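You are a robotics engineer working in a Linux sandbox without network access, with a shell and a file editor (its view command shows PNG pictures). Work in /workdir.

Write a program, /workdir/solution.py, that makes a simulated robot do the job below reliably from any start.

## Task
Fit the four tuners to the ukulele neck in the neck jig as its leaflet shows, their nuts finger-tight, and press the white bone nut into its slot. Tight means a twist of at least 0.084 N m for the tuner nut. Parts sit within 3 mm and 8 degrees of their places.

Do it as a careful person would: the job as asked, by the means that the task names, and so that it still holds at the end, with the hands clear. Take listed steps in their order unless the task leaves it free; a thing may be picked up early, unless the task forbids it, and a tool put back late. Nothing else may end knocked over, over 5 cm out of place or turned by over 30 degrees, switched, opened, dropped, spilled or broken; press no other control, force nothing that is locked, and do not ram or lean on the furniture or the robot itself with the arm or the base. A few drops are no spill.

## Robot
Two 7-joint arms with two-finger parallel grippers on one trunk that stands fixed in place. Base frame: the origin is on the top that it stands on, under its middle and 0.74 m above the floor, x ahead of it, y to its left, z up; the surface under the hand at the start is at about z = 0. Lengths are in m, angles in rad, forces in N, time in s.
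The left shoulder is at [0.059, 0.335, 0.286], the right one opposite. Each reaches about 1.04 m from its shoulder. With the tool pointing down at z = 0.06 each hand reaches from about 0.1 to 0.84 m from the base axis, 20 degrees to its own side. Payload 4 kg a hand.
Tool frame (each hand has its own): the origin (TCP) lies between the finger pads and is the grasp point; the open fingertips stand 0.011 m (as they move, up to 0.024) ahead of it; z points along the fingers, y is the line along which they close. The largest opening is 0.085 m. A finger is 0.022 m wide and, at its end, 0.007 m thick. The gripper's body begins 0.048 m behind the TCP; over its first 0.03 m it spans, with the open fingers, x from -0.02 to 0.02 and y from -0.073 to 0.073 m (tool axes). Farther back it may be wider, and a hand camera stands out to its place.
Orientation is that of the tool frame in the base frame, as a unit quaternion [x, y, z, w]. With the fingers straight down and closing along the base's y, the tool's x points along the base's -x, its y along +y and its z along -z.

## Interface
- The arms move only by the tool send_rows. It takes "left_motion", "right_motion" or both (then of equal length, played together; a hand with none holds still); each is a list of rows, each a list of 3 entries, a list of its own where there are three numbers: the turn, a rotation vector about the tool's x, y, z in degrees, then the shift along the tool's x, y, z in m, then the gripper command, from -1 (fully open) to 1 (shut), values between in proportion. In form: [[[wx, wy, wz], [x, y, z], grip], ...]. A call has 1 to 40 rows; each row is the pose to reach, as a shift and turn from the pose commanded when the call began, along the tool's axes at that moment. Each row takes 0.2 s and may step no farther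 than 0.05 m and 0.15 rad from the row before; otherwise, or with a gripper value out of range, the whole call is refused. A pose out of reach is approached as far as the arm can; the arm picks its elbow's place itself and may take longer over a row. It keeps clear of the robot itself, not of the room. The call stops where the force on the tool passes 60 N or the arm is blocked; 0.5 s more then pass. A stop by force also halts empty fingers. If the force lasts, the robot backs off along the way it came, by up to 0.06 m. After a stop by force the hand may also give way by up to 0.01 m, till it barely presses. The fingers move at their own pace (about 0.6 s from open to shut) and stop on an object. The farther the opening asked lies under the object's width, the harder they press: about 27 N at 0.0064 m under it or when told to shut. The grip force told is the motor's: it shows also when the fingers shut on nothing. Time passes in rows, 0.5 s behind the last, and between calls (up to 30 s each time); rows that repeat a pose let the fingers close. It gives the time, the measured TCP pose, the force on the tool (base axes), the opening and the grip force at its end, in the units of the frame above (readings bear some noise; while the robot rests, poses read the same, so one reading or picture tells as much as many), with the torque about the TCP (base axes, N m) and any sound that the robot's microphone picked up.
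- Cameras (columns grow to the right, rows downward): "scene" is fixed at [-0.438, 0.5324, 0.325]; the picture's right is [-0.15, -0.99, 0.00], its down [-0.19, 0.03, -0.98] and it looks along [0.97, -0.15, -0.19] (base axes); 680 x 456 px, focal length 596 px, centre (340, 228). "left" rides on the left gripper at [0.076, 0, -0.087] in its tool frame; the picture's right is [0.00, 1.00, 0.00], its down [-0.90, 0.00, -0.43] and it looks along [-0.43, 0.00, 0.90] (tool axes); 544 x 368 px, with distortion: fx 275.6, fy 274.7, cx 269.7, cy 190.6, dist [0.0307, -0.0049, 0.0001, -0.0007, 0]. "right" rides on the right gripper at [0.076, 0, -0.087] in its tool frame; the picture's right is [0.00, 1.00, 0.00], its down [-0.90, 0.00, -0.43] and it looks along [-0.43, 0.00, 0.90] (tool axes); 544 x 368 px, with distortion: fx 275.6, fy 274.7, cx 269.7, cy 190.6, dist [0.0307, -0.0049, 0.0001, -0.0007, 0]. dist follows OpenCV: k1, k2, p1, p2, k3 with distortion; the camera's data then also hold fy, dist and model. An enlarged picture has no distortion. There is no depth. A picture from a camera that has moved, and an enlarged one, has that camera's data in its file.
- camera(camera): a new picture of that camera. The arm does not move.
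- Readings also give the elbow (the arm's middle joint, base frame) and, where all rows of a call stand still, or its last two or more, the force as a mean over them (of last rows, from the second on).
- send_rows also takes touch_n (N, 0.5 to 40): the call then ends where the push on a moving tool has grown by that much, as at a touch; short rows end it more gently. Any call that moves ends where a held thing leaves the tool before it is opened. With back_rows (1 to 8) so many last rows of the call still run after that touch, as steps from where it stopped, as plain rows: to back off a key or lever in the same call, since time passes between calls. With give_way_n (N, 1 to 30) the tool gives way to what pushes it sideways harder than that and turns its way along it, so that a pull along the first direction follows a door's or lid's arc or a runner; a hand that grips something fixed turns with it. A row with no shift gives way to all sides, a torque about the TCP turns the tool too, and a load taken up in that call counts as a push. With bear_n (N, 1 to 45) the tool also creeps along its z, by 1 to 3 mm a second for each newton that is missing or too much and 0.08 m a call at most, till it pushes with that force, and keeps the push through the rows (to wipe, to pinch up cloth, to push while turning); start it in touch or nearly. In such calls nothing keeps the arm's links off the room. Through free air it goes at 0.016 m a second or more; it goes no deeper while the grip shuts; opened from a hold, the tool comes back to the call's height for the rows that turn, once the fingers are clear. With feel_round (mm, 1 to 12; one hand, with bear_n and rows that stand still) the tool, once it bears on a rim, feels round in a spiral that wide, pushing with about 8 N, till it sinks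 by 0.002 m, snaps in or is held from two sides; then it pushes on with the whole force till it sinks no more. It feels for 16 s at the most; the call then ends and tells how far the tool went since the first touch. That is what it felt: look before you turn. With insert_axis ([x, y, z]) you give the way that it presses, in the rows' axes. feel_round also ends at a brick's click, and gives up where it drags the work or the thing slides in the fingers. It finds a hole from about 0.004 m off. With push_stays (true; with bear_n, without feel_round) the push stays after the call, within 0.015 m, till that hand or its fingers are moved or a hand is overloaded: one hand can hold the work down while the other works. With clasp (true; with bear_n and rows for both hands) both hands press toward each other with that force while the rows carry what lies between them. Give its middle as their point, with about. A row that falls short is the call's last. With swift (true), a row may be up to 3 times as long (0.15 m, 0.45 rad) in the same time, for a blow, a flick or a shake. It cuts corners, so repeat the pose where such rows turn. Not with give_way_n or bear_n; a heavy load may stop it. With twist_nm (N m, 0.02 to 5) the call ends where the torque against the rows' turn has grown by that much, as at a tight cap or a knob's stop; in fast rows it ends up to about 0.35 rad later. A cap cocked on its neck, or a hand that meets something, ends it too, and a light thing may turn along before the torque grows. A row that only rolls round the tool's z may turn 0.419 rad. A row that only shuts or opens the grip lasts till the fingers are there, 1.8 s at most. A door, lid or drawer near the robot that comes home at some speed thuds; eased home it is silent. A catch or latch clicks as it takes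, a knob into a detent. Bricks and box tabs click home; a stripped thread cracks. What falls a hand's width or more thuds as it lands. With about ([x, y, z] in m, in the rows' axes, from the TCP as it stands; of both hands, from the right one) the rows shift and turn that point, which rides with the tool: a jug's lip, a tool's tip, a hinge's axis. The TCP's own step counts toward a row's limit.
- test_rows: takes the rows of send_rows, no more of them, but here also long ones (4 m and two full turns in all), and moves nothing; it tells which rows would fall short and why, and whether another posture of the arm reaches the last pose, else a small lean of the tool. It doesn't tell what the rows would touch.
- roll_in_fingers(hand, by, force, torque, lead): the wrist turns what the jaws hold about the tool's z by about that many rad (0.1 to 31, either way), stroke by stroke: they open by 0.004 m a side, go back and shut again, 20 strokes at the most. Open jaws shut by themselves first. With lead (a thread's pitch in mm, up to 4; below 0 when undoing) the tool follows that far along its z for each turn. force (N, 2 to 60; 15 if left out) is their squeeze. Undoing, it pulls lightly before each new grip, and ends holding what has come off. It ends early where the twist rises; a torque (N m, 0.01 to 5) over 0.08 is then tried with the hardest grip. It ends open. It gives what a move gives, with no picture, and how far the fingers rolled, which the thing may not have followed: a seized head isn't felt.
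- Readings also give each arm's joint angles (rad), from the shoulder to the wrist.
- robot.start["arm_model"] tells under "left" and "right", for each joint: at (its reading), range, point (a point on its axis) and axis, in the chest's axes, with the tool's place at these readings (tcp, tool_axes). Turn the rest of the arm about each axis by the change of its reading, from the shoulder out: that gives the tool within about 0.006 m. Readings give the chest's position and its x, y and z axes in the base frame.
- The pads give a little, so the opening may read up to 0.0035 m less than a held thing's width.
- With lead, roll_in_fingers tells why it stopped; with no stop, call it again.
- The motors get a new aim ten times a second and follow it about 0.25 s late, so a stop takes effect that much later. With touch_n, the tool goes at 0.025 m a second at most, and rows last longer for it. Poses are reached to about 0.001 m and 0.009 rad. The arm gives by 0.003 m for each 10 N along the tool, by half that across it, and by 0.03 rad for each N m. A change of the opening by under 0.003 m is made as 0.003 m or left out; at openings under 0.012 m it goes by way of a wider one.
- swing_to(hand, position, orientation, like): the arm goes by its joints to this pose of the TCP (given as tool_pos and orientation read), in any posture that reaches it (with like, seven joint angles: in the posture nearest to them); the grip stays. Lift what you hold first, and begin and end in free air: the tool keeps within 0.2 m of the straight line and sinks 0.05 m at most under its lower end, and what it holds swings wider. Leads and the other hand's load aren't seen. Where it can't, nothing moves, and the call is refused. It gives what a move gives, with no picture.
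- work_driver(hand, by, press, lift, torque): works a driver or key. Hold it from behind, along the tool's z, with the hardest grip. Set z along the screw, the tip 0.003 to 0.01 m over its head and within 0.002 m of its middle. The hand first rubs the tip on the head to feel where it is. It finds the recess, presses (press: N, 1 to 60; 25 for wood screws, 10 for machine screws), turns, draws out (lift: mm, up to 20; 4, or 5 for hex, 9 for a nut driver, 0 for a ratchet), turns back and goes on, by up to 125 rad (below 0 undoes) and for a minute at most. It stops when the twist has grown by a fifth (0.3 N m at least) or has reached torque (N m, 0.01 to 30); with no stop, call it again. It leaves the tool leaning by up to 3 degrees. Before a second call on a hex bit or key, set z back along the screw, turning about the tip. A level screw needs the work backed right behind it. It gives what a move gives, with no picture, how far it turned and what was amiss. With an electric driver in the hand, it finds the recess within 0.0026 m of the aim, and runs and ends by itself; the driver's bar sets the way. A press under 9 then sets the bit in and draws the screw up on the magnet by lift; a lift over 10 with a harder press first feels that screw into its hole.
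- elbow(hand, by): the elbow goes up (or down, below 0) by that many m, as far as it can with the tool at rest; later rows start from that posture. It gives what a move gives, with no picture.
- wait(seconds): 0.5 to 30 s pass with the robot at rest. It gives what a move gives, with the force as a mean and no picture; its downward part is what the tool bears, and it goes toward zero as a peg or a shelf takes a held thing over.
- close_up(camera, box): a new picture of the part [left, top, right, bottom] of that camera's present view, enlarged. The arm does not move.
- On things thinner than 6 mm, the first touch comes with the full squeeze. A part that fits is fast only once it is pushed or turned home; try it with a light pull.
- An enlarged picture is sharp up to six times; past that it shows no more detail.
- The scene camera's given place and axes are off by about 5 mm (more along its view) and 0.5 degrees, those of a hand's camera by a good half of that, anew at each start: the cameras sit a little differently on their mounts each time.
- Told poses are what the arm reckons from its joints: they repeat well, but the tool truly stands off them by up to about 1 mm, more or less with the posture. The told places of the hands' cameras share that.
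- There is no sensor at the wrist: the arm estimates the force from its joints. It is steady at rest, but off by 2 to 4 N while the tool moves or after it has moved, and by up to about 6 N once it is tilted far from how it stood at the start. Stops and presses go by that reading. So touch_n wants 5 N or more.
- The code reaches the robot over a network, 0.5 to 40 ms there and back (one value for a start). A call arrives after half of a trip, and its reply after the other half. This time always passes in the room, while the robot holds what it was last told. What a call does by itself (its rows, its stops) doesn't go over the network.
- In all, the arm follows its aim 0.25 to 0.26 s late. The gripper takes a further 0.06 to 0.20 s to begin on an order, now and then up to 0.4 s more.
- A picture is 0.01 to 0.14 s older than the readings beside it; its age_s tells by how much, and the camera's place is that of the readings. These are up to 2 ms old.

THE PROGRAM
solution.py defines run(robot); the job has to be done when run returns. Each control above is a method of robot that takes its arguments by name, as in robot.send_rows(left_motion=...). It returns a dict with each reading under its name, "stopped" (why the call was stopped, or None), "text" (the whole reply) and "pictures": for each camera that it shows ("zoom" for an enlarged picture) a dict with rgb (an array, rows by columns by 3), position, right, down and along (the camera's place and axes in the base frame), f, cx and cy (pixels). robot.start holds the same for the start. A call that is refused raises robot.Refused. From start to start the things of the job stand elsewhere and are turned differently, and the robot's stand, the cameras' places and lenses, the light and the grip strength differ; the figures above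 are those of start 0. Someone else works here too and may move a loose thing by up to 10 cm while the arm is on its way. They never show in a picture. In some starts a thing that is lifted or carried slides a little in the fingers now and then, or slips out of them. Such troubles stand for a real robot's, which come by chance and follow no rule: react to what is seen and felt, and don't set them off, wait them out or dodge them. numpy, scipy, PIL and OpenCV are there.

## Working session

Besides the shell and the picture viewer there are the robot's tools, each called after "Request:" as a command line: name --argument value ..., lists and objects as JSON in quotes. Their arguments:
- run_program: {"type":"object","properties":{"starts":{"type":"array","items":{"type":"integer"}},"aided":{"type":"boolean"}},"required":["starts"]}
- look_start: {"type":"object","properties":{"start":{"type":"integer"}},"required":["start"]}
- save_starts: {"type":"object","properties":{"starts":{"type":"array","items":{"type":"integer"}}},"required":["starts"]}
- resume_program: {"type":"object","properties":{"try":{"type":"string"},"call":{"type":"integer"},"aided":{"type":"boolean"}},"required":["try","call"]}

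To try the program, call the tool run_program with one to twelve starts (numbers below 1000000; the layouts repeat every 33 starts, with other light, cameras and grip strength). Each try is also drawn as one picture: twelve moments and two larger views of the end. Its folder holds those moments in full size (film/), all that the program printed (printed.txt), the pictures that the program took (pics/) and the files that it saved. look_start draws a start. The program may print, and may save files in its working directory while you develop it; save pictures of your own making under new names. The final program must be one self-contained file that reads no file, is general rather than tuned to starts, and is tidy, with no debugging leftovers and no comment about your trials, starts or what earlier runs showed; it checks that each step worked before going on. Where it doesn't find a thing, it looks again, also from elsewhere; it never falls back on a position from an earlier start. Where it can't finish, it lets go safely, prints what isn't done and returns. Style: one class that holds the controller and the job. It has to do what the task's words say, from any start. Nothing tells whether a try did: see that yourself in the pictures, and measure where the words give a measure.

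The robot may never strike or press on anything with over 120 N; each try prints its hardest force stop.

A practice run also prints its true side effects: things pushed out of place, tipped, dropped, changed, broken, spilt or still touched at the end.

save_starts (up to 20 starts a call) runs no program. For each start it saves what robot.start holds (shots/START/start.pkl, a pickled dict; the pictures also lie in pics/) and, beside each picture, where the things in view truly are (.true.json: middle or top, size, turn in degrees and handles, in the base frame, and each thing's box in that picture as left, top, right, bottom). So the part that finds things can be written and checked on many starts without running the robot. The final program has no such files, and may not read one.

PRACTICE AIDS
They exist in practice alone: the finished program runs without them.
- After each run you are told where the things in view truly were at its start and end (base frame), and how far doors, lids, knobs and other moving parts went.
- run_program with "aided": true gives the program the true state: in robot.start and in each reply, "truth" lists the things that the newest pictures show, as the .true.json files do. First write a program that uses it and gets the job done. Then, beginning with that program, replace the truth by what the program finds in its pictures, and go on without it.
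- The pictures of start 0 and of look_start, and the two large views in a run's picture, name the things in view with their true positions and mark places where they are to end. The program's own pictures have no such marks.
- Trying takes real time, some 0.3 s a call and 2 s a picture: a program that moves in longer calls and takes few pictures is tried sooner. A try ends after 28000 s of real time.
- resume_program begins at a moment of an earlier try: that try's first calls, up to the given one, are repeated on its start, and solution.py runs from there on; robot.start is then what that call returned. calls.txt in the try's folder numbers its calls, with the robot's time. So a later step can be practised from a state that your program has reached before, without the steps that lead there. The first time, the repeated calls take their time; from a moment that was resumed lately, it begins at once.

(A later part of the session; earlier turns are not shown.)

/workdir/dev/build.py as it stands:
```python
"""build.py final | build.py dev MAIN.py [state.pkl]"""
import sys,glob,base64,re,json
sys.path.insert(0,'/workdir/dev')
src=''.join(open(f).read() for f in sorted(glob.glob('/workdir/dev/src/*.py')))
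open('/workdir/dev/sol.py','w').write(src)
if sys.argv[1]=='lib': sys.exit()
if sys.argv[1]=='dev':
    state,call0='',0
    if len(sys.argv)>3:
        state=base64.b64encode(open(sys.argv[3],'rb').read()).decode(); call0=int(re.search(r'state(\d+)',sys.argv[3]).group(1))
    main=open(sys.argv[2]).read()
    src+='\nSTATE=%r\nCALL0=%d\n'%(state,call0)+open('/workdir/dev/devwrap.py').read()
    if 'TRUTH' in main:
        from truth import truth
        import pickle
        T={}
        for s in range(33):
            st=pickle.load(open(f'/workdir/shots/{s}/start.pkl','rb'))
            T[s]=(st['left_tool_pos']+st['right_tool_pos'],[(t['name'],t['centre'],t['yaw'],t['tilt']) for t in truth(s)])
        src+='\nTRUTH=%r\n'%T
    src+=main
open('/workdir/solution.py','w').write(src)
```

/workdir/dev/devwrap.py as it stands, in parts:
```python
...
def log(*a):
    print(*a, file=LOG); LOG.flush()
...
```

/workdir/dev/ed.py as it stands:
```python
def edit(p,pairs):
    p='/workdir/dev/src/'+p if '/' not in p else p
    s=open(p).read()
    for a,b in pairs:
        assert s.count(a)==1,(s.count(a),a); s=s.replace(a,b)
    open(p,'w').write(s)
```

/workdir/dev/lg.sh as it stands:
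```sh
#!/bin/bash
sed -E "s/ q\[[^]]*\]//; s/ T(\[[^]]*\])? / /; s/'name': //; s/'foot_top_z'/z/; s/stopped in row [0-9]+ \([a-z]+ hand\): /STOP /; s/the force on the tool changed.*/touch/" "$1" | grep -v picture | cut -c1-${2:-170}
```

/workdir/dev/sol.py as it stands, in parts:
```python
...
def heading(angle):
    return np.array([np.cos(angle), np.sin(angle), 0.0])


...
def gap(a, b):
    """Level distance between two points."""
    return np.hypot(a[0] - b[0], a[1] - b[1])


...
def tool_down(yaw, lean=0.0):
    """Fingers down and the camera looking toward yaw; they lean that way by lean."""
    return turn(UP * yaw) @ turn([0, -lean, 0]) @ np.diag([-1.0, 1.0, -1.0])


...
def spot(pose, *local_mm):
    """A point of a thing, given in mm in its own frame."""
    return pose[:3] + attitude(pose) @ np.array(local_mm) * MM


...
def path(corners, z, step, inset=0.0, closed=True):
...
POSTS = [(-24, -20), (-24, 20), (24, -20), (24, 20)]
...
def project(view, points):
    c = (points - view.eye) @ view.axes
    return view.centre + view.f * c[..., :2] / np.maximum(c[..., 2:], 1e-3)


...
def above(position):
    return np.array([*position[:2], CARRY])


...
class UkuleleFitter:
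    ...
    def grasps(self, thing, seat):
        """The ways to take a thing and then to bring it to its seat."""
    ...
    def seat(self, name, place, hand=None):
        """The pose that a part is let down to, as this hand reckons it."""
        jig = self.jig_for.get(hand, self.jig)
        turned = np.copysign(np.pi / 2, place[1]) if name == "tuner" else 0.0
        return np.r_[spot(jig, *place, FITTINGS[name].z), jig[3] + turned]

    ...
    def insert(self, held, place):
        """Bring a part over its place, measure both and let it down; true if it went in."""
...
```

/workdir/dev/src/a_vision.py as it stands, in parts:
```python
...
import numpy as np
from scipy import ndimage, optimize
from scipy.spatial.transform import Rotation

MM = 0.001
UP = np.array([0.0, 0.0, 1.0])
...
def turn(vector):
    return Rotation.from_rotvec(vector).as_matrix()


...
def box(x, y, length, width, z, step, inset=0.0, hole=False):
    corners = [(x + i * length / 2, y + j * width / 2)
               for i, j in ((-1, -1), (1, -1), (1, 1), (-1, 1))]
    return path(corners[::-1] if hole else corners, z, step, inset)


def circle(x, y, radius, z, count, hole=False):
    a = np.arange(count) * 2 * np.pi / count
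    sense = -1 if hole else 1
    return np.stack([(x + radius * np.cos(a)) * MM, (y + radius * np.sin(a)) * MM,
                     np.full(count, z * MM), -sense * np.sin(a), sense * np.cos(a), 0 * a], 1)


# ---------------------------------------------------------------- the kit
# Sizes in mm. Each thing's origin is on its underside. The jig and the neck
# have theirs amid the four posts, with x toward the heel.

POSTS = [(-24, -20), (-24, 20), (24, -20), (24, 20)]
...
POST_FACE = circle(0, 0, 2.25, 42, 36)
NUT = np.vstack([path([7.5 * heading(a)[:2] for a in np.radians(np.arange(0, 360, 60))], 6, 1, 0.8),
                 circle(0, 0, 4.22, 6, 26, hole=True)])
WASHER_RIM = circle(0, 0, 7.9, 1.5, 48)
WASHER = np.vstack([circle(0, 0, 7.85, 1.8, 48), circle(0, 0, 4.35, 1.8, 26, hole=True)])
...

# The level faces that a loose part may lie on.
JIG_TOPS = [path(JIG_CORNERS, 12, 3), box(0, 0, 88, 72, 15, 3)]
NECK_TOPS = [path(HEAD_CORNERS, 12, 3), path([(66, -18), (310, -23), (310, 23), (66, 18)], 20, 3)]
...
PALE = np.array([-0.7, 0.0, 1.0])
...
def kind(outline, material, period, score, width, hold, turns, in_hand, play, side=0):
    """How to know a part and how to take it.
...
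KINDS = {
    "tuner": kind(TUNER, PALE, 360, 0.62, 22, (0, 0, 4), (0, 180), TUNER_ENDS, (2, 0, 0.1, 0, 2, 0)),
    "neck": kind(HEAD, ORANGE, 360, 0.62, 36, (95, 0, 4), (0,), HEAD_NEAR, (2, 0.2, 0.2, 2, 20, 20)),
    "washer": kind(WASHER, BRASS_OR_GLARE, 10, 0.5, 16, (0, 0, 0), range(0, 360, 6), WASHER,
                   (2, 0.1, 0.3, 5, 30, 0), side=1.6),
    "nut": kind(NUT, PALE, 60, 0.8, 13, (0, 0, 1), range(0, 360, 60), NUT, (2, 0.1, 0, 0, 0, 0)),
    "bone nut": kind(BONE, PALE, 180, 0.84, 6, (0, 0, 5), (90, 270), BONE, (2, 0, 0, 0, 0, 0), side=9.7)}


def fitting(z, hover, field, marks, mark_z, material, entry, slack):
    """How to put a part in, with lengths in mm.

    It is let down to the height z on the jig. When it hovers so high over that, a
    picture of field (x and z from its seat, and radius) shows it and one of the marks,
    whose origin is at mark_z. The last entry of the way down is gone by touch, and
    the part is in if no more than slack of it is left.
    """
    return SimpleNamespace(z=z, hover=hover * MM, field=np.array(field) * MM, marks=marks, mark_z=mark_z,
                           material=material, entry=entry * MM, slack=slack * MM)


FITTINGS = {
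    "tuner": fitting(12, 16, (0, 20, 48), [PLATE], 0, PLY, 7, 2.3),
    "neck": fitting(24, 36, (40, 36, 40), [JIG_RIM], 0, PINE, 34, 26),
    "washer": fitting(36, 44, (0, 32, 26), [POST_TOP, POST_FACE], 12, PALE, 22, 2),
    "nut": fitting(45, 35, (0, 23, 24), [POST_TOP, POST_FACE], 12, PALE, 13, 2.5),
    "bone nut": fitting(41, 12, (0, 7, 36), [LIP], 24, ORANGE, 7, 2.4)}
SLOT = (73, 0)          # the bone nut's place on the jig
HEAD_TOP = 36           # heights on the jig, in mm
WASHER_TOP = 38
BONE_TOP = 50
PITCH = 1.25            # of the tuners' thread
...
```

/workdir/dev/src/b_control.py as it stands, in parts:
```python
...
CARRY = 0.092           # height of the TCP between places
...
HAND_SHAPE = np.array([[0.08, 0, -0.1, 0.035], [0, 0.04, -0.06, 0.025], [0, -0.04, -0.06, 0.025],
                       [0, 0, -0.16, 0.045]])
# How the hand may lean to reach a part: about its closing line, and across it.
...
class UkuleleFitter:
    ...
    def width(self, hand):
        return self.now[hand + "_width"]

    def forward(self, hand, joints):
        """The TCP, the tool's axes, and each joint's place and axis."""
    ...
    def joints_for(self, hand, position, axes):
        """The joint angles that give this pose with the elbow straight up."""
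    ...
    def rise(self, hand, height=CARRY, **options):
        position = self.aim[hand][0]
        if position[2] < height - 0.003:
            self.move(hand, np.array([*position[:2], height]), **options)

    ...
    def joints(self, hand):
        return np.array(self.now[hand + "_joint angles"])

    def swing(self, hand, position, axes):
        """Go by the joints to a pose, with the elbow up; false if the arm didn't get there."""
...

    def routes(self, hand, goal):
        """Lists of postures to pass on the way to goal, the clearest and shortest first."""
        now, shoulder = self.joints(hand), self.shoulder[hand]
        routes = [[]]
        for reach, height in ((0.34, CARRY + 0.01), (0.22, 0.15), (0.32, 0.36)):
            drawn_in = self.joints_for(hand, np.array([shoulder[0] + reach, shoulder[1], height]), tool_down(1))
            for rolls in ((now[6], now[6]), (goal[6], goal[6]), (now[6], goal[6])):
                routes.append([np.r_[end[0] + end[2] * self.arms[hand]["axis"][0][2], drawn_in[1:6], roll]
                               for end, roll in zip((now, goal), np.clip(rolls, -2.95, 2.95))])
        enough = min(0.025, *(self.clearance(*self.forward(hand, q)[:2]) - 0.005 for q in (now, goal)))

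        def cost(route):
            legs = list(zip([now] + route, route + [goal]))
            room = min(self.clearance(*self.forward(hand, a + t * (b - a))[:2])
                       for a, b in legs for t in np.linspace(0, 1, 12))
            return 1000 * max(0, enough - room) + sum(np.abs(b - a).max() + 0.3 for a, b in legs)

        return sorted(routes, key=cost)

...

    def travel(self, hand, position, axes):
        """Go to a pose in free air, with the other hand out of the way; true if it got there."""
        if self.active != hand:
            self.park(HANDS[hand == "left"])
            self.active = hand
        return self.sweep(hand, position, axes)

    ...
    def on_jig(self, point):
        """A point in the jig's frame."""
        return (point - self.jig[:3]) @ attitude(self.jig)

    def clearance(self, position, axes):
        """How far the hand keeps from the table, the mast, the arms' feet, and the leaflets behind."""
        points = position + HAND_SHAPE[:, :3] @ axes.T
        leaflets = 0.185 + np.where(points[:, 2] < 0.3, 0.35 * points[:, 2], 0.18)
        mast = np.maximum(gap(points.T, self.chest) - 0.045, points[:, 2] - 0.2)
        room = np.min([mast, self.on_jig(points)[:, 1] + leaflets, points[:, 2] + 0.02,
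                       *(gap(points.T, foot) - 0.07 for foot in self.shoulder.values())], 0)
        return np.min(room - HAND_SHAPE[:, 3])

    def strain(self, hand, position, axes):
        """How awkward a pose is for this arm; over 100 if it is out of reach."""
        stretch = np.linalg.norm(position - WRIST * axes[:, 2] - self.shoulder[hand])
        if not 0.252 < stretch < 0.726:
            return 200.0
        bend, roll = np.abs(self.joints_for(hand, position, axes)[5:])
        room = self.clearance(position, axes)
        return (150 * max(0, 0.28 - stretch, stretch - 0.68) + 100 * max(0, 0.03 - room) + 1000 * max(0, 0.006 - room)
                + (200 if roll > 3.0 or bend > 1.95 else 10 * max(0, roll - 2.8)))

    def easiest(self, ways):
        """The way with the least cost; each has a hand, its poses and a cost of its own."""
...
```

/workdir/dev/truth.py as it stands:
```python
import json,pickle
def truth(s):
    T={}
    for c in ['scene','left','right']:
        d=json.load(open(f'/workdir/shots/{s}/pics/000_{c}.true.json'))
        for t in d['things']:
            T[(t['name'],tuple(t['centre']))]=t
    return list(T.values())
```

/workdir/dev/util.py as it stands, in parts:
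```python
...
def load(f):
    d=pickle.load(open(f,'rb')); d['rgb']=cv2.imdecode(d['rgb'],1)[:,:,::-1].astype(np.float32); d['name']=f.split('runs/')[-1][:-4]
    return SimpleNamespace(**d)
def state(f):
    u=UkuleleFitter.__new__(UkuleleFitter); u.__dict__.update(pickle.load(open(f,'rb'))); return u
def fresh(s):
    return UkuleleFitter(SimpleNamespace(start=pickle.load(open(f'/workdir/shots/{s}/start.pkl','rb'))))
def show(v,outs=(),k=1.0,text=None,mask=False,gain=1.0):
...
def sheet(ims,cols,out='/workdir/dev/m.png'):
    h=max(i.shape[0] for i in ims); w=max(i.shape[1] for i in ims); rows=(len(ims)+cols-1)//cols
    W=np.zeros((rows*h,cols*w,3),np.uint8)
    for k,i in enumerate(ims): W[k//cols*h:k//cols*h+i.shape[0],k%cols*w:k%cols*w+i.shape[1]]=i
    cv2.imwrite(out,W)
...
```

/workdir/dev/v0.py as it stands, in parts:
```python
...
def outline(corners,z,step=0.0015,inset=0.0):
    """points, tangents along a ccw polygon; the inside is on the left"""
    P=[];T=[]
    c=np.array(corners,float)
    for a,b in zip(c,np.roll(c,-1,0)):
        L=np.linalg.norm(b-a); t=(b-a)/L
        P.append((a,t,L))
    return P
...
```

```bash
cd /workdir; sh dev/lg.sh runs/024_start53/log.txt 200 | sed -n '/^== state 93/,/^== state 155/p' | grep -v "^LOOKED" | cut -c1-200 | grep -v "send_ l n[12]  " | head -70
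```

```text
== state 93 before tuner (24, 20)
#96 t187.0 swing l n0  p[0.618, 0.2422, 0.0923] F[-1.0, -2.0, 1.0] w0.0699 f0 
   truth {'ukulele tuner', 'centre': [0.613, 0.243, 0.021], 'yaw': 83.0, 'tilt': 0, z: [0.0, 0.042]} rel tcp [-22.5216   0.4083  67.8376]
   truth {'ukulele tuner', 'centre': [0.613, 0.243, 0.021], 'yaw': 83.0, 'tilt': 0, z: [0.0, 0.042]} rel tcp [-22.5216   0.4083  67.8376]
pinpoint tuner True [0.6238 0.2409 0.     2.9322] [ 0.6249  0.2404 -0.      2.9979]
grasp left tuner [0.619  0.2412 0.03  ] z axis [ 0.2449 -0.0354 -0.9689] offset [-1.67   0.    30.521]
#100 t192.9 send_ l n15 {'touch_n': 7.0} p[0.6189, 0.2411, 0.0298] F[0.7, -0.7, 2.1] w0.0308 f0 
#102 t195.3 send_ l n5  p[0.6191, 0.2417, 0.0919] F[0.6, -1.2, 2.6] w0.0220 f27 
grasped True
#103 t200.0 swing l n0  p[0.6068, 0.4736, 0.0917] F[2.1, -2.9, 3.0] w0.0220 f27 
   truth {'ukulele tuner', 'centre': [0.602, 0.479, 0.049], 'yaw': 45.0, 'tilt': 0, z: [0.028, 0.07]} rel tcp [-8.8743 -0.0639  6.3885]
held tuner 0.44 [-0.2278  0.     -0.0073  0.     -0.1221 -0.    ]
mark 0.54 [ 0.3377 -0.2167  0.0048  0.341 ]
#107 t204.2 send_ l n6 {'touch_n': 7.0} p[0.6077, 0.4735, 0.0415] F[-0.4, -1.9, 6.1] w0.0220 f27 
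short tuner [ 0.4946  0.2855 -0.1715]
   truth {'ukulele tuner', 'centre': [0.603, 0.478, 0.033], 'yaw': 45.0, 'tilt': 0, z: [0.012, 0.054]} rel tcp [-20.3676  -0.3606  52.9965]
shows [(0.85, np.float64(0.4)), (0.72, np.float64(6.9))]
#111 t208.6 swing l n0  p[0.608, 0.473, 0.0921] F[-0.8, -0.2, 1.6] w0.0300 f0 
grasp left tuner [0.6077 0.4735 0.0415] z axis [ 0.1799 -0.1729 -0.9684] offset [-1.7477  0.     30.3607]
#113 t212.2 send_ l n12 {'touch_n': 7.0} p[0.6078, 0.4733, 0.0418] F[-1.2, -0.9, 3.3] w0.0300 f0 
#115 t214.6 send_ l n4  p[0.6072, 0.4738, 0.0922] F[1.1, -1.9, 1.8] w0.0220 f27 
grasped True
PUT BACK tuner None
#116 t219.4 swing l n0  p[0.6189, 0.2416, 0.0924] F[-0.8, -0.8, 0.5] w0.0220 f27 
#117 t223.6 send_ l n17 {'touch_n': 5} p[0.619, 0.2411, 0.0299] F[-0.6, -1.5, 4.0] w0.0220 f26 STOP touch
#121 t227.7 swing l n0  p[0.6188, 0.2412, 0.0921] F[-0.6, -2.2, 2.8] w0.0699 f0 
   truth {'ukulele tuner', 'centre': [0.613, 0.242, 0.021], 'yaw': 81.0, 'tilt': 0, z: [0.0, 0.042]} rel tcp [-23.1967   0.2477  67.4636]
pinpoint tuner True [ 0.6249  0.2404 -0.      2.9979] [0.6249 0.2415 0.     3.0286]
grasp left tuner [0.6206 0.242  0.0296] z axis [ 0.1779 -0.0202 -0.9838] offset [-1.0706  0.     29.8642]
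#124 t232.4 send_ l n15 {'touch_n': 7.0} p[0.6203, 0.2422, 0.0293] F[0.0, -1.6, 1.6] w0.0308 f0 
#126 t234.8 send_ l n5  p[0.6208, 0.2421, 0.0921] F[-0.3, -3.7, 3.2] w0.0220 f27 
grasped True
#127 t239.4 swing l n0  p[0.6081, 0.473, 0.0913] F[-0.5, -1.9, 2.1] w0.0220 f27 
   truth {'ukulele tuner', 'centre': [0.602, 0.478, 0.048], 'yaw': 45.0, 'tilt': 0, z: [0.027, 0.069]} rel tcp [-9.3452  0.1845  7.4353]
held tuner 0.63 [-0.3001  0.      0.0167  0.      0.4409 -0.    ]
mark 0.55 [ 0.1371 -0.0616  0.0361  3.0057]
#131 t242.6 send_ l n5 {'touch_n': 7.0} p[0.6079, 0.4725, 0.0451] F[-2.7, -0.6, 4.2] w0.0220 f27 STOP touch
short tuner [-0.0702  0.1811  3.8736]
#132 t259.9 send_ l n4 {'bear_n': 8, 'feel_round': 3} p[0.6084, 0.4709, 0.0413] F[0.6, 5.6, 8.3] w0.0220 f27 the left tool went since the first touch: [-0.0002, -0.0007, 0.0001]
felt [ 0.4298 -1.4189  0.0736]
   truth {'ukulele tuner', 'centre': [0.603, 0.477, 0.033], 'yaw': 45.0, 'tilt': 0, z: [0.012, 0.054]} rel tcp [-20.4709  -4.3148  53.7242]
shows [(0.77, np.float64(0.8)), (0.87, np.float64(1.3))]
== state 135 before neck (0, 0)
#137 t267.7 swing l n0  p[0.7535, 0.4095, 0.0925] F[0.4, -1.9, 1.5] w0.0699 f0 
   truth {'ukulele neck', 'centre': [0.774, 0.43, 0.011], 'yaw': -135.0, 'tilt': 0, z: [0.0, 0.021]} rel tcp [-18.9313  -0.0185  84.4059]
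pinpoint neck True [0.6881 0.3436 0.     0.7883] [ 0.688   0.3427 -0.      0.7897]
grasp left neck [0.753  0.4082 0.0281] z axis [ 0.0843  0.085  -0.9928] offset [94.9537 -0.     16.835 ]
#140 t272.6 send_ l n15 {'touch_n': 7.0} p[0.753, 0.4079, 0.0277] F[0.4, -1.1, 1.2] w0.0521 f0 
#142 t275.8 send_ l n5  p[0.753, 0.4081, 0.0921] F[0.3, -1.3, -1.3] w0.0369 f27 
grasped True
#144 t278.5 send_ l n7  p[0.6727, 0.5027, 0.0999] F[0.1, -1.4, 0.1] w0.0369 f27 
   truth {'ukulele neck', 'centre': [0.694, 0.525, 0.071], 'yaw': -135.0, 'tilt': 0, z: [0.06, 0.081]} rel tcp [-27.5497   0.3448  19.9659]
held neck 1.0 [-0.1102 -0.0165  0.193   0.2615 -9.2804 -2.498 ]
mark 0.95 [ 0.1138 -0.2036  0.0451  0.2812]
#148 t284.6 send_ l n19 {'touch_n': 5} p[0.674, 0.5036, 0.0517] F[-1.0, -0.8, 3.6] w0.0369 f27 STOP touch
short neck [ 0.6854  0.2355 -0.0694]
#151 t287.8 swing l n0  p[0.6079, 0.4377, 0.0973] F[-0.2, -2.6, 2.5] w0.0511 f0 
#153 t291.6 send_ l n10 {'touch_n': 7.0} p[0.6086, 0.438, 0.0598] F[0.3, -2.1, 6.2] w0.0000 f17 
#154 t294.1 send_ l n10 {'bear_n': 10} p[0.6087, 0.438, 0.0598] F[-1.7, -2.6, 11.2] w0.0000 f17 
pressed 0.09764642240304988 False
== state 155 before washer (-24, -20)
```

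```bash
cd /workdir; cat > /tmp/e.py <<'E'
import sys; sys.path.insert(0,'dev')
from ed import edit
edit('b_control.py',[
("                       [0, 0, -0.16, 0.045]])","                       [0, 0, -0.16, 0.045], [0, 0, -0.24, 0.045], [0, 0, -0.31, 0.045]])"),
('''        """How far the hand keeps from the table, the mast, the arms' feet, and the leaflets behind."""
        points = position + HAND_SHAPE[:, :3] @ axes.T
        leaflets = 0.185 + np.where(points[:, 2] < 0.3, 0.35 * points[:, 2], 0.18)
        mast = np.maximum(gap(points.T, self.chest) - 0.045, points[:, 2] - 0.2)
        room = np.min([mast, self.on_jig(points)[:, 1] + leaflets, points[:, 2] + 0.02,
                       *(gap(points.T, foot) - 0.07 for foot in self.shoulder.values())], 0)
        return np.min(room - HAND_SHAPE[:, 3])
''','''        """How far the hand keeps from the table and the robot's own stand, and from the row of leaflets."""
        points = position + HAND_SHAPE[:, :3] @ axes.T
        x, y, z = points.T
        pedestal = np.hypot(np.hypot(x, y), np.maximum(z - 0.04, 0)) - 0.057
        mast = np.hypot(x + 0.255 * z - 0.0155, y) - 0.017
        feet = [np.hypot(gap(points.T, foot), np.maximum(z - 0.2, 0)) - 0.07 for foot in self.shoulder.values()]
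        leaflets = self.on_jig(points)[:, 1] + 0.185 + np.where(z < 0.3, 0.35 * z, 0.18)
        return [np.min(room - HAND_SHAPE[:, 3]) for room in ([pedestal, mast, *feet, z + 0.02], leaflets)]
'''),
('''        room = self.clearance(position, axes)
        return (150 * max(0, 0.28 - stretch, stretch - 0.68) + 100 * max(0, 0.03 - room) + 1000 * max(0, 0.006 - room)
''','''        room = self.clearance(position, axes)
        return (150 * max(0, 0.28 - stretch, stretch - 0.68) + 100 * max(0, 0.03 - min(room))
                + 1000 * max(0, 0.006 - room[0])
'''),
('''        enough = min(0.025, *(self.clearance(*self.forward(hand, q)[:2]) - 0.005 for q in (now, goal)))

        def cost(route):
            legs = list(zip([now] + route, route + [goal]))
            room = min(self.clearance(*self.forward(hand, a + t * (b - a))[:2])
                       for a, b in legs for t in np.linspace(0, 1, 12))
            return 1000 * max(0, enough - room) + sum(np.abs(b - a).max() + 0.3 for a, b in legs)
''','''
        def room(postures):
            return np.min([self.clearance(*self.forward(hand, q)[:2]) for q in postures], 0)

        def cost(route):
            legs = list(zip([now] + route, route + [goal]))
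            lack = enough - room([a + t * (b - a) for a, b in legs for t in np.linspace(0, 1, 12)])
            return 1000 * max(0, *lack) + sum(np.abs(b - a).max() + 0.3 for a, b in legs)

        enough = np.minimum(0.025, room([now, goal]) - 0.005)
'''),
])
E
python3 /tmp/e.py; cat > dev/t13.py <<'E'
import sys; sys.path.insert(0,'dev')
from util import *
u=fresh(14); u.jig=np.array([0.3196, 0.0903, -0.0004, 1.5713])
for f in ('025_start14','023_start23'):
    out,q=pickle.load(open(f'/workdir/runs/{f}/tests.pkl','rb'))
    R=[(u.clearance(p,a)[0],'no clear' not in t) for p,a,t,j in out if 'joint' not in t or 'no clear' not in t]
    for lo in np.arange(-0.03,0.04,0.005):
        r=[ok for c,ok in R if lo<=c<lo+0.005]; print('%.0f:%d/%d'%(lo*1000,sum(r),len(r)),end=' ')
    print()
E
python3 dev/t13.py
```

```text
-30:0/40 -25:0/42 -20:1/35 -15:3/36 -10:8/49 -5:13/38 0:16/33 5:28/37 10:23/29 15:40/42 20:38/38 25:28/30 30:47/49 35:41/44 40:29/29 
-30:0/11 -25:5/27 -20:0/22 -15:7/19 -10:23/35 -5:21/26 0:19/22 5:19/20 10:17/17 15:18/19 20:15/15 25:16/16 30:13/13 35:3/3 40:2/2 
```

```bash
cd /workdir; cat > /tmp/e.py <<'E'
import sys; sys.path.insert(0,'dev')
from ed import edit
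s=open('dev/src/b_control.py').read()
a=s.index('    def routes(self, hand, goal):'); b=s.index('    def travel(self')
s=s[:a]+'''    def side_steps(self, hand, joints):
        """No step, and for a posture that is close to the robot's stand also a step away from that."""
        position, axes = self.forward(hand, joints)[:2]
        if self.clearance(position, axes)[0] > 0.04:
            return [[]]
        places = [position + 0.06 * heading(a) for a in np.radians(np.arange(0, 360, 30))]
        place = max(places, key=lambda p: 300 * self.clearance(p, axes)[0] - self.strain(hand, p, axes))
        return [[], [self.joints_for(hand, place, axes)]]

    def routes(self, hand, goal):
        """Lists of postures to pass on the way to goal, the clearest and shortest first."""
        now, shoulder, routes = self.joints(hand), self.shoulder[hand], []
        drawn_in = [self.joints_for(hand, np.array([shoulder[0] + reach, shoulder[1], height]), tool_down(1))
                    for reach, height in ((0.34, CARRY + 0.01), (0.22, 0.15), (0.32, 0.36))]
        for first, last in itertools.product(self.side_steps(hand, now), self.side_steps(hand, goal)):
            routes.append(first + last)
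            ends = (first + [now])[0], (last + [goal])[0]
            for posture, rolls in itertools.product(drawn_in, ([now[6]] * 2, [goal[6]] * 2, [now[6], goal[6]])):
                routes.append(first + [np.r_[end[0] + end[2] * self.arms[hand]["axis"][0][2], posture[1:6], roll]
                                       for end, roll in zip(ends, np.clip(rolls, -2.95, 2.95))] + last)

        def room(postures):
            return np.min([self.clearance(*self.forward(hand, q)[:2]) for q in postures], 0)

        def cost(route):
            legs = list(zip([now] + route, route + [goal]))
            lack = enough - room([a + t * (b - a) for a, b in legs for t in np.linspace(0, 1, 12)])
            return 1000 * max(0, *lack) + sum(np.abs(b - a).max() + 0.3 for a, b in legs)

        enough = np.minimum(0.025, room([now, goal]) - 0.003)
        return sorted(routes, key=cost)

    def sweep(self, hand, position, axes):
        """Swing to a pose by the first route that the arm takes; true if it got there."""
        self.rise(hand)
        goal, held = self.joints_for(hand, position, axes), self.width(hand) > 0.002
        for attempt in range(8):
            route = [self.forward(hand, q)[:2] for q in self.routes(hand, goal)[attempt]]
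            if all(self.swing(hand, *pose) for pose in route + [(position, axes)]):
                return True
            if held and self.width(hand) < 0.002:
                break
        return False

'''+s[b:]
open('dev/src/b_control.py','w').write(s)
E
python3 /tmp/e.py; cat > dev/t17.py <<'E'
import sys; sys.path.insert(0,'dev')
from util import *
u=state('runs/024_start47/state0278.pkl'); u.active='left'
def rooms(h,now,route,goal):
    return [round(1000*min(u.clearance(*u.forward(h,a+t*(b-a))[:2])[0] for t in np.linspace(0,1,25))) for a,b in zip([now]+route,route+[goal])]
for xy in [(-0.082,0.028),(-0.051,-0.109),(-0.09,0.06),(0.0,0.09),(0.08,0),(-0.1,-0.03)]:
    th=SimpleNamespace(name='nut',pose=np.r_[xy,0,0.09],misses=[]); t0=time.time()
    w=u.easiest(list(u.grasps(th,u.seat('nut',POSTS[3])))); t1=time.time()
    if not w: print(xy,None); continue
    h=w.hand; print(xy,h,round(w.cost,1),[round(1000*u.clearance(*p)[0]) for p in w.poses],w.poses[0][1][:,2].round(2),round(t1-t0,2))
    a,b=u.joints_for(h,*w.poses[1]),u.joints_for(h,*w.poses[0])
    for now,goal in ((a,b),(b,a)):
        u.now[h+'_joint angles']=now; t0=time.time(); R=u.routes(h,goal); print('   ',round(time.time()-t0,2),[rooms(h,now,r,goal) for r in R[:3]])
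E
python3 dev/t17.py
```

```text
(-0.082, 0.028) left 15.8 [14, 140, 15, 126] [ 0.1  -0.15 -0.98] 0.35
    0.11 [[129, 17, 14], [129, 13, 73, 14], [85, 43, 14]]
    0.14 [[14, 17, 129], [14, 73, 13, 129], [14, 43, 85]]
(-0.051, -0.109) left 0 [47, 139, 47, 125] [ 0.  0. -1.] 0.08
    0.04 [[33], [139, 10, -28], [139, 10, -28]]
    0.04 [[33], [-28, 10, 139], [-28, 10, 139]]
(-0.09, 0.06) left 4.8 [33, 139, 38, 126] [ 0.07 -0.1  -0.99] 0.16
    0.1 [[85, 42, 33], [85, 43, 85, 33], [129, 18, 33]]
    0.1 [[33, 42, 85], [33, 85, 43, 85], [33, 18, 129]]
(0.0, 0.09) right 0 [40, 111, 11, 111] [ 0.  0. -1.] 0.13
    0.04 [[40], [111, 28, 22], [111, 28, 22]]
    0.04 [[40], [22, 28, 111], [22, 28, 111]]
(0.08, 0) left 0 [59, 139, 15, 125] [ 0.  0. -1.] 0.15
    0.04 [[59], [139, 65, 59], [139, 65, 59]]
    0.04 [[59], [59, 65, 139], [59, 65, 139]]
(-0.1, -0.03) left 4.8 [11, 139, 17, 126] [ 0.05  0.11 -0.99] 0.2
    0.11 [[24, 11], [-14], [139, -19, -51, 11]]
    0.15 [[11, 24], [-14], [11, -51, -19, 139]]
```

```bash
cd /workdir; cp -r dev/src /tmp/src_before_recovery; cat > /tmp/e.py <<'E'
import sys; sys.path.insert(0,'dev')
from ed import edit
edit('a_vision.py',[
("from scipy import ndimage, optimize\n","from scipy import ndimage, optimize, spatial\n"),
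('''

# ---------------------------------------------------------------- the kit
''','''

def prism(outline, height):
    """The corners of the solid that stands on an outline."""
    return np.vstack([outline[:, :3], outline[:, :3] + height * MM * UP])


def silhouette(solids):
    """The outline of these convex solids together, seen from above."""
    hulls = [spatial.ConvexHull(solid[:, :2] * (1 + 0.01 * solid[:, 2:])) for solid in solids]
    rows = []
    for solid, hull in zip(solids, hulls):
        for a, b in zip(solid[hull.vertices], np.roll(solid[hull.vertices], -1, 0)):
            count = round(gap(a, b) / MM)
            for point in a + np.outer(np.arange(count) + 0.5, b - a) / max(count, 1):
                if all(max(other.equations @ np.r_[point[:2], 1]) > 0.0005 for other in hulls if other is not hull):
                    rows.append(np.r_[point, (b - a) / gap(a, b)])
    return np.array(rows)


# ---------------------------------------------------------------- the kit
'''),
('''NUT = np.vstack([path([7.5 * heading(a)[:2] for a in np.radians(np.arange(0, 360, 60))], 6, 1, 0.8),
                 circle(0, 0, 4.22, 6, 26, hole=True)])
''','''NUT_CORNERS = [7.5 * heading(a)[:2] for a in np.radians(np.arange(0, 360, 60))]
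NUT_RIM = path(NUT_CORNERS, 6, 1, 0.8)
NUT = np.vstack([NUT_RIM, circle(0, 0, 4.22, 6, 26, hole=True)])
'''),
('''
# The level faces that''','''GROOVES = np.array([-13.5, -4.5, 4.5, 13.5])
SOLIDS = {"tuner": [prism(box(0, 0, 19.4, 22, 0, 30), 10), prism(circle(0, 0, 4, 10, 12), 23),
                    prism(circle(0, 0, 3, 33, 12), 9), prism(box(15, 0, 12, 3.4, 3.3, 30), 3.4),
                    prism(box(27.6, 0, 13.6, 16.9, 2.2, 30), 5.6)],
          "nut": [prism(path(NUT_CORNERS, 0, 30), 6)],
          "bone nut": [prism(box(0, 0, 5.8, 35.8, 0, 30), 10)]}

# The level faces that'''),
('''(2, 0, 0, 0, 0, 0), side=9.7)}
''','''(2, 0, 0, 0, 0, 0), side=9.7)}


def stray(name, roll, tilt, period, score, width, hold, turns=(180,)):
    """A part that must be set down anew before it can be fitted.

    It is turned by roll degrees about its own z, and then tipped toward x by tilt.
    """
    solids = [solid @ (turn([0, np.radians(tilt), 0]) @ turn(UP * np.radians(roll))).T for solid in SOLIDS[name]]
    solids = [solid - np.vstack(solids)[:, 2].min() * UP for solid in solids]
    return SimpleNamespace(**vars(kind(silhouette(solids), PALE, period, score, width, hold, turns, None, 0)),
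                           name=name, fallen=tilt > 0, corners=np.vstack(solids))


STRAYS = {
    "tuner by its post": stray("tuner", 0, 0, 360, 1, 8, (0, 0, 22), range(0, 360, 30)),
    "tuner on its back": stray("tuner", 180, 96, 360, 0.6, 8, (27, 0, 0.7)),
    "tuner on its left": stray("tuner", -90, 97, 360, 0.6, 8, (27, 0, 0.7)),
    "tuner on its right": stray("tuner", 90, 97, 360, 0.6, 8, (27, 0, 0.7)),
    "tuner on its button": stray("tuner", 0, 130, 360, 0.6, 22, (6, 0, 14)),
    "nut on edge": stray("nut", 30, 90, 180, 0.8, 14, (8, 0, 1)),
    "bone nut on its side": stray("bone nut", 0, 90, 180, 0.8, 36, (11, 0, 0.7)),
    "bone nut upside down": stray("bone nut", 0, 180, 180, 1, 36, (7, 0, 3))}
FORMS = {**KINDS, **STRAYS}
'''),
])
E
python3 /tmp/e.py; cat > dev/t18.py <<'E'
import sys; sys.path.insert(0,'dev')
from util import *
ims=[]
for n,k in STRAYS.items():
    im=np.zeros((300,300,3),np.uint8)
    for r in k.outline:
        p=(r[:2]*[1,-1]*3500+150); cv2.circle(im,tuple(p.astype(int).tolist()),1,(255,int(r[2]*5000),0),-1); cv2.line(im,tuple(p.astype(int).tolist()),tuple((p+np.array([-r[4],-r[3]])*6).astype(int).tolist()),(0,90,0))
    h=k.hold; cv2.circle(im,tuple((h[:2]*[1,-1]*3500+150).astype(int).tolist()),4,(0,0,255),-1)
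    cv2.putText(im,n+' %d'%len(k.outline),(3,13),0,0.42,(0,255,255),1); ims.append(im)
sheet(ims,4)
E
python3 dev/t18.py
```

```text
(no output)
```

View /workdir/dev/m.png

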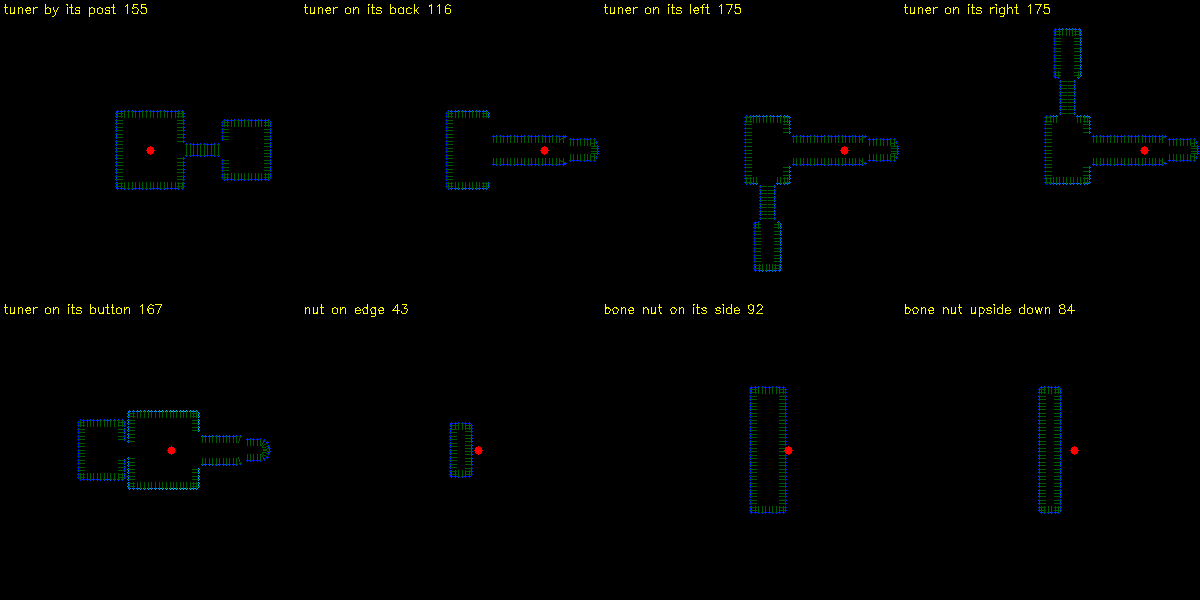

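```bash
cd /workdir; cat > dev/t19.py <<'E'
import sys; sys.path.insert(0,'dev')
from util import *
ims=[]
for d in sorted(glob.glob('runs/024_*')):
    L=open(d+'/log.txt').read().split('\n')
    for i,l in enumerate(L):
        if l.startswith('pinpoint bone nut True'):
            f=[x for x in L[i-3:i] if 'picture' in x][-1].split()[-1]; pose=np.array(re.findall(r'\[([^]]*)\]',l)[1].split(),float)
            v=load(f'{d}/{f}.pkl'); ys=np.arange(-17,17.01,0.25)
            px=project(v,np.array([spot(pose,0,y,10) for y in ys])); s=ndimage.map_coordinates(v.rgb.sum(2),px.T[::-1],order=1)
            r=s/ndimage.median_filter(s,17); m=[k for k in range(2,len(r)-2) if r[k]==r[k-2:k+3].min() and r[k]<0.93]
            print(v.name,[(ys[k],round(r[k],2)) for k in m],int(np.median(s)/3))
            c=project(v,spot(pose,0,0,5)).astype(int); ims.append(cv2.resize(show(v,text='')[max(0,c[1]-80):c[1]+80,max(0,c[0]-80):c[0]+80],(240,240))); break
sheet(ims,6)
E
python3 dev/t19.py | sed 's/np.float[0-9]*//g'
```

```text
024_start35/v0273_pinpoint [((-13.75), (0.65)), ((-4.75), (0.67)), ((4.25), (0.68)), ((13.25), (0.68))] 233
024_start37/v0386_pinpoint [((-13.25), (0.56)), ((-4.25), (0.57)), ((4.75), (0.58)), ((13.75), (0.56))] 187
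024_start40/v0280_pinpoint [((-13.25), (0.53)), ((-4.25), (0.53)), ((4.75), (0.59)), ((13.75), (0.61))] 129
024_start45/v0325_pinpoint [((-13.75), (0.56)), ((-4.75), (0.59)), ((4.25), (0.62)), ((13.25), (0.63))] 154
024_start48/v0277_pinpoint [((-13.75), (0.63)), ((-4.75), (0.64)), ((4.25), (0.61)), ((13.25), (0.6))] 184
024_start58/v0276_pinpoint [((-13.5), (0.55)), ((-4.5), (0.6)), ((4.25), (0.62)), ((13.5), (0.6))] 187
```

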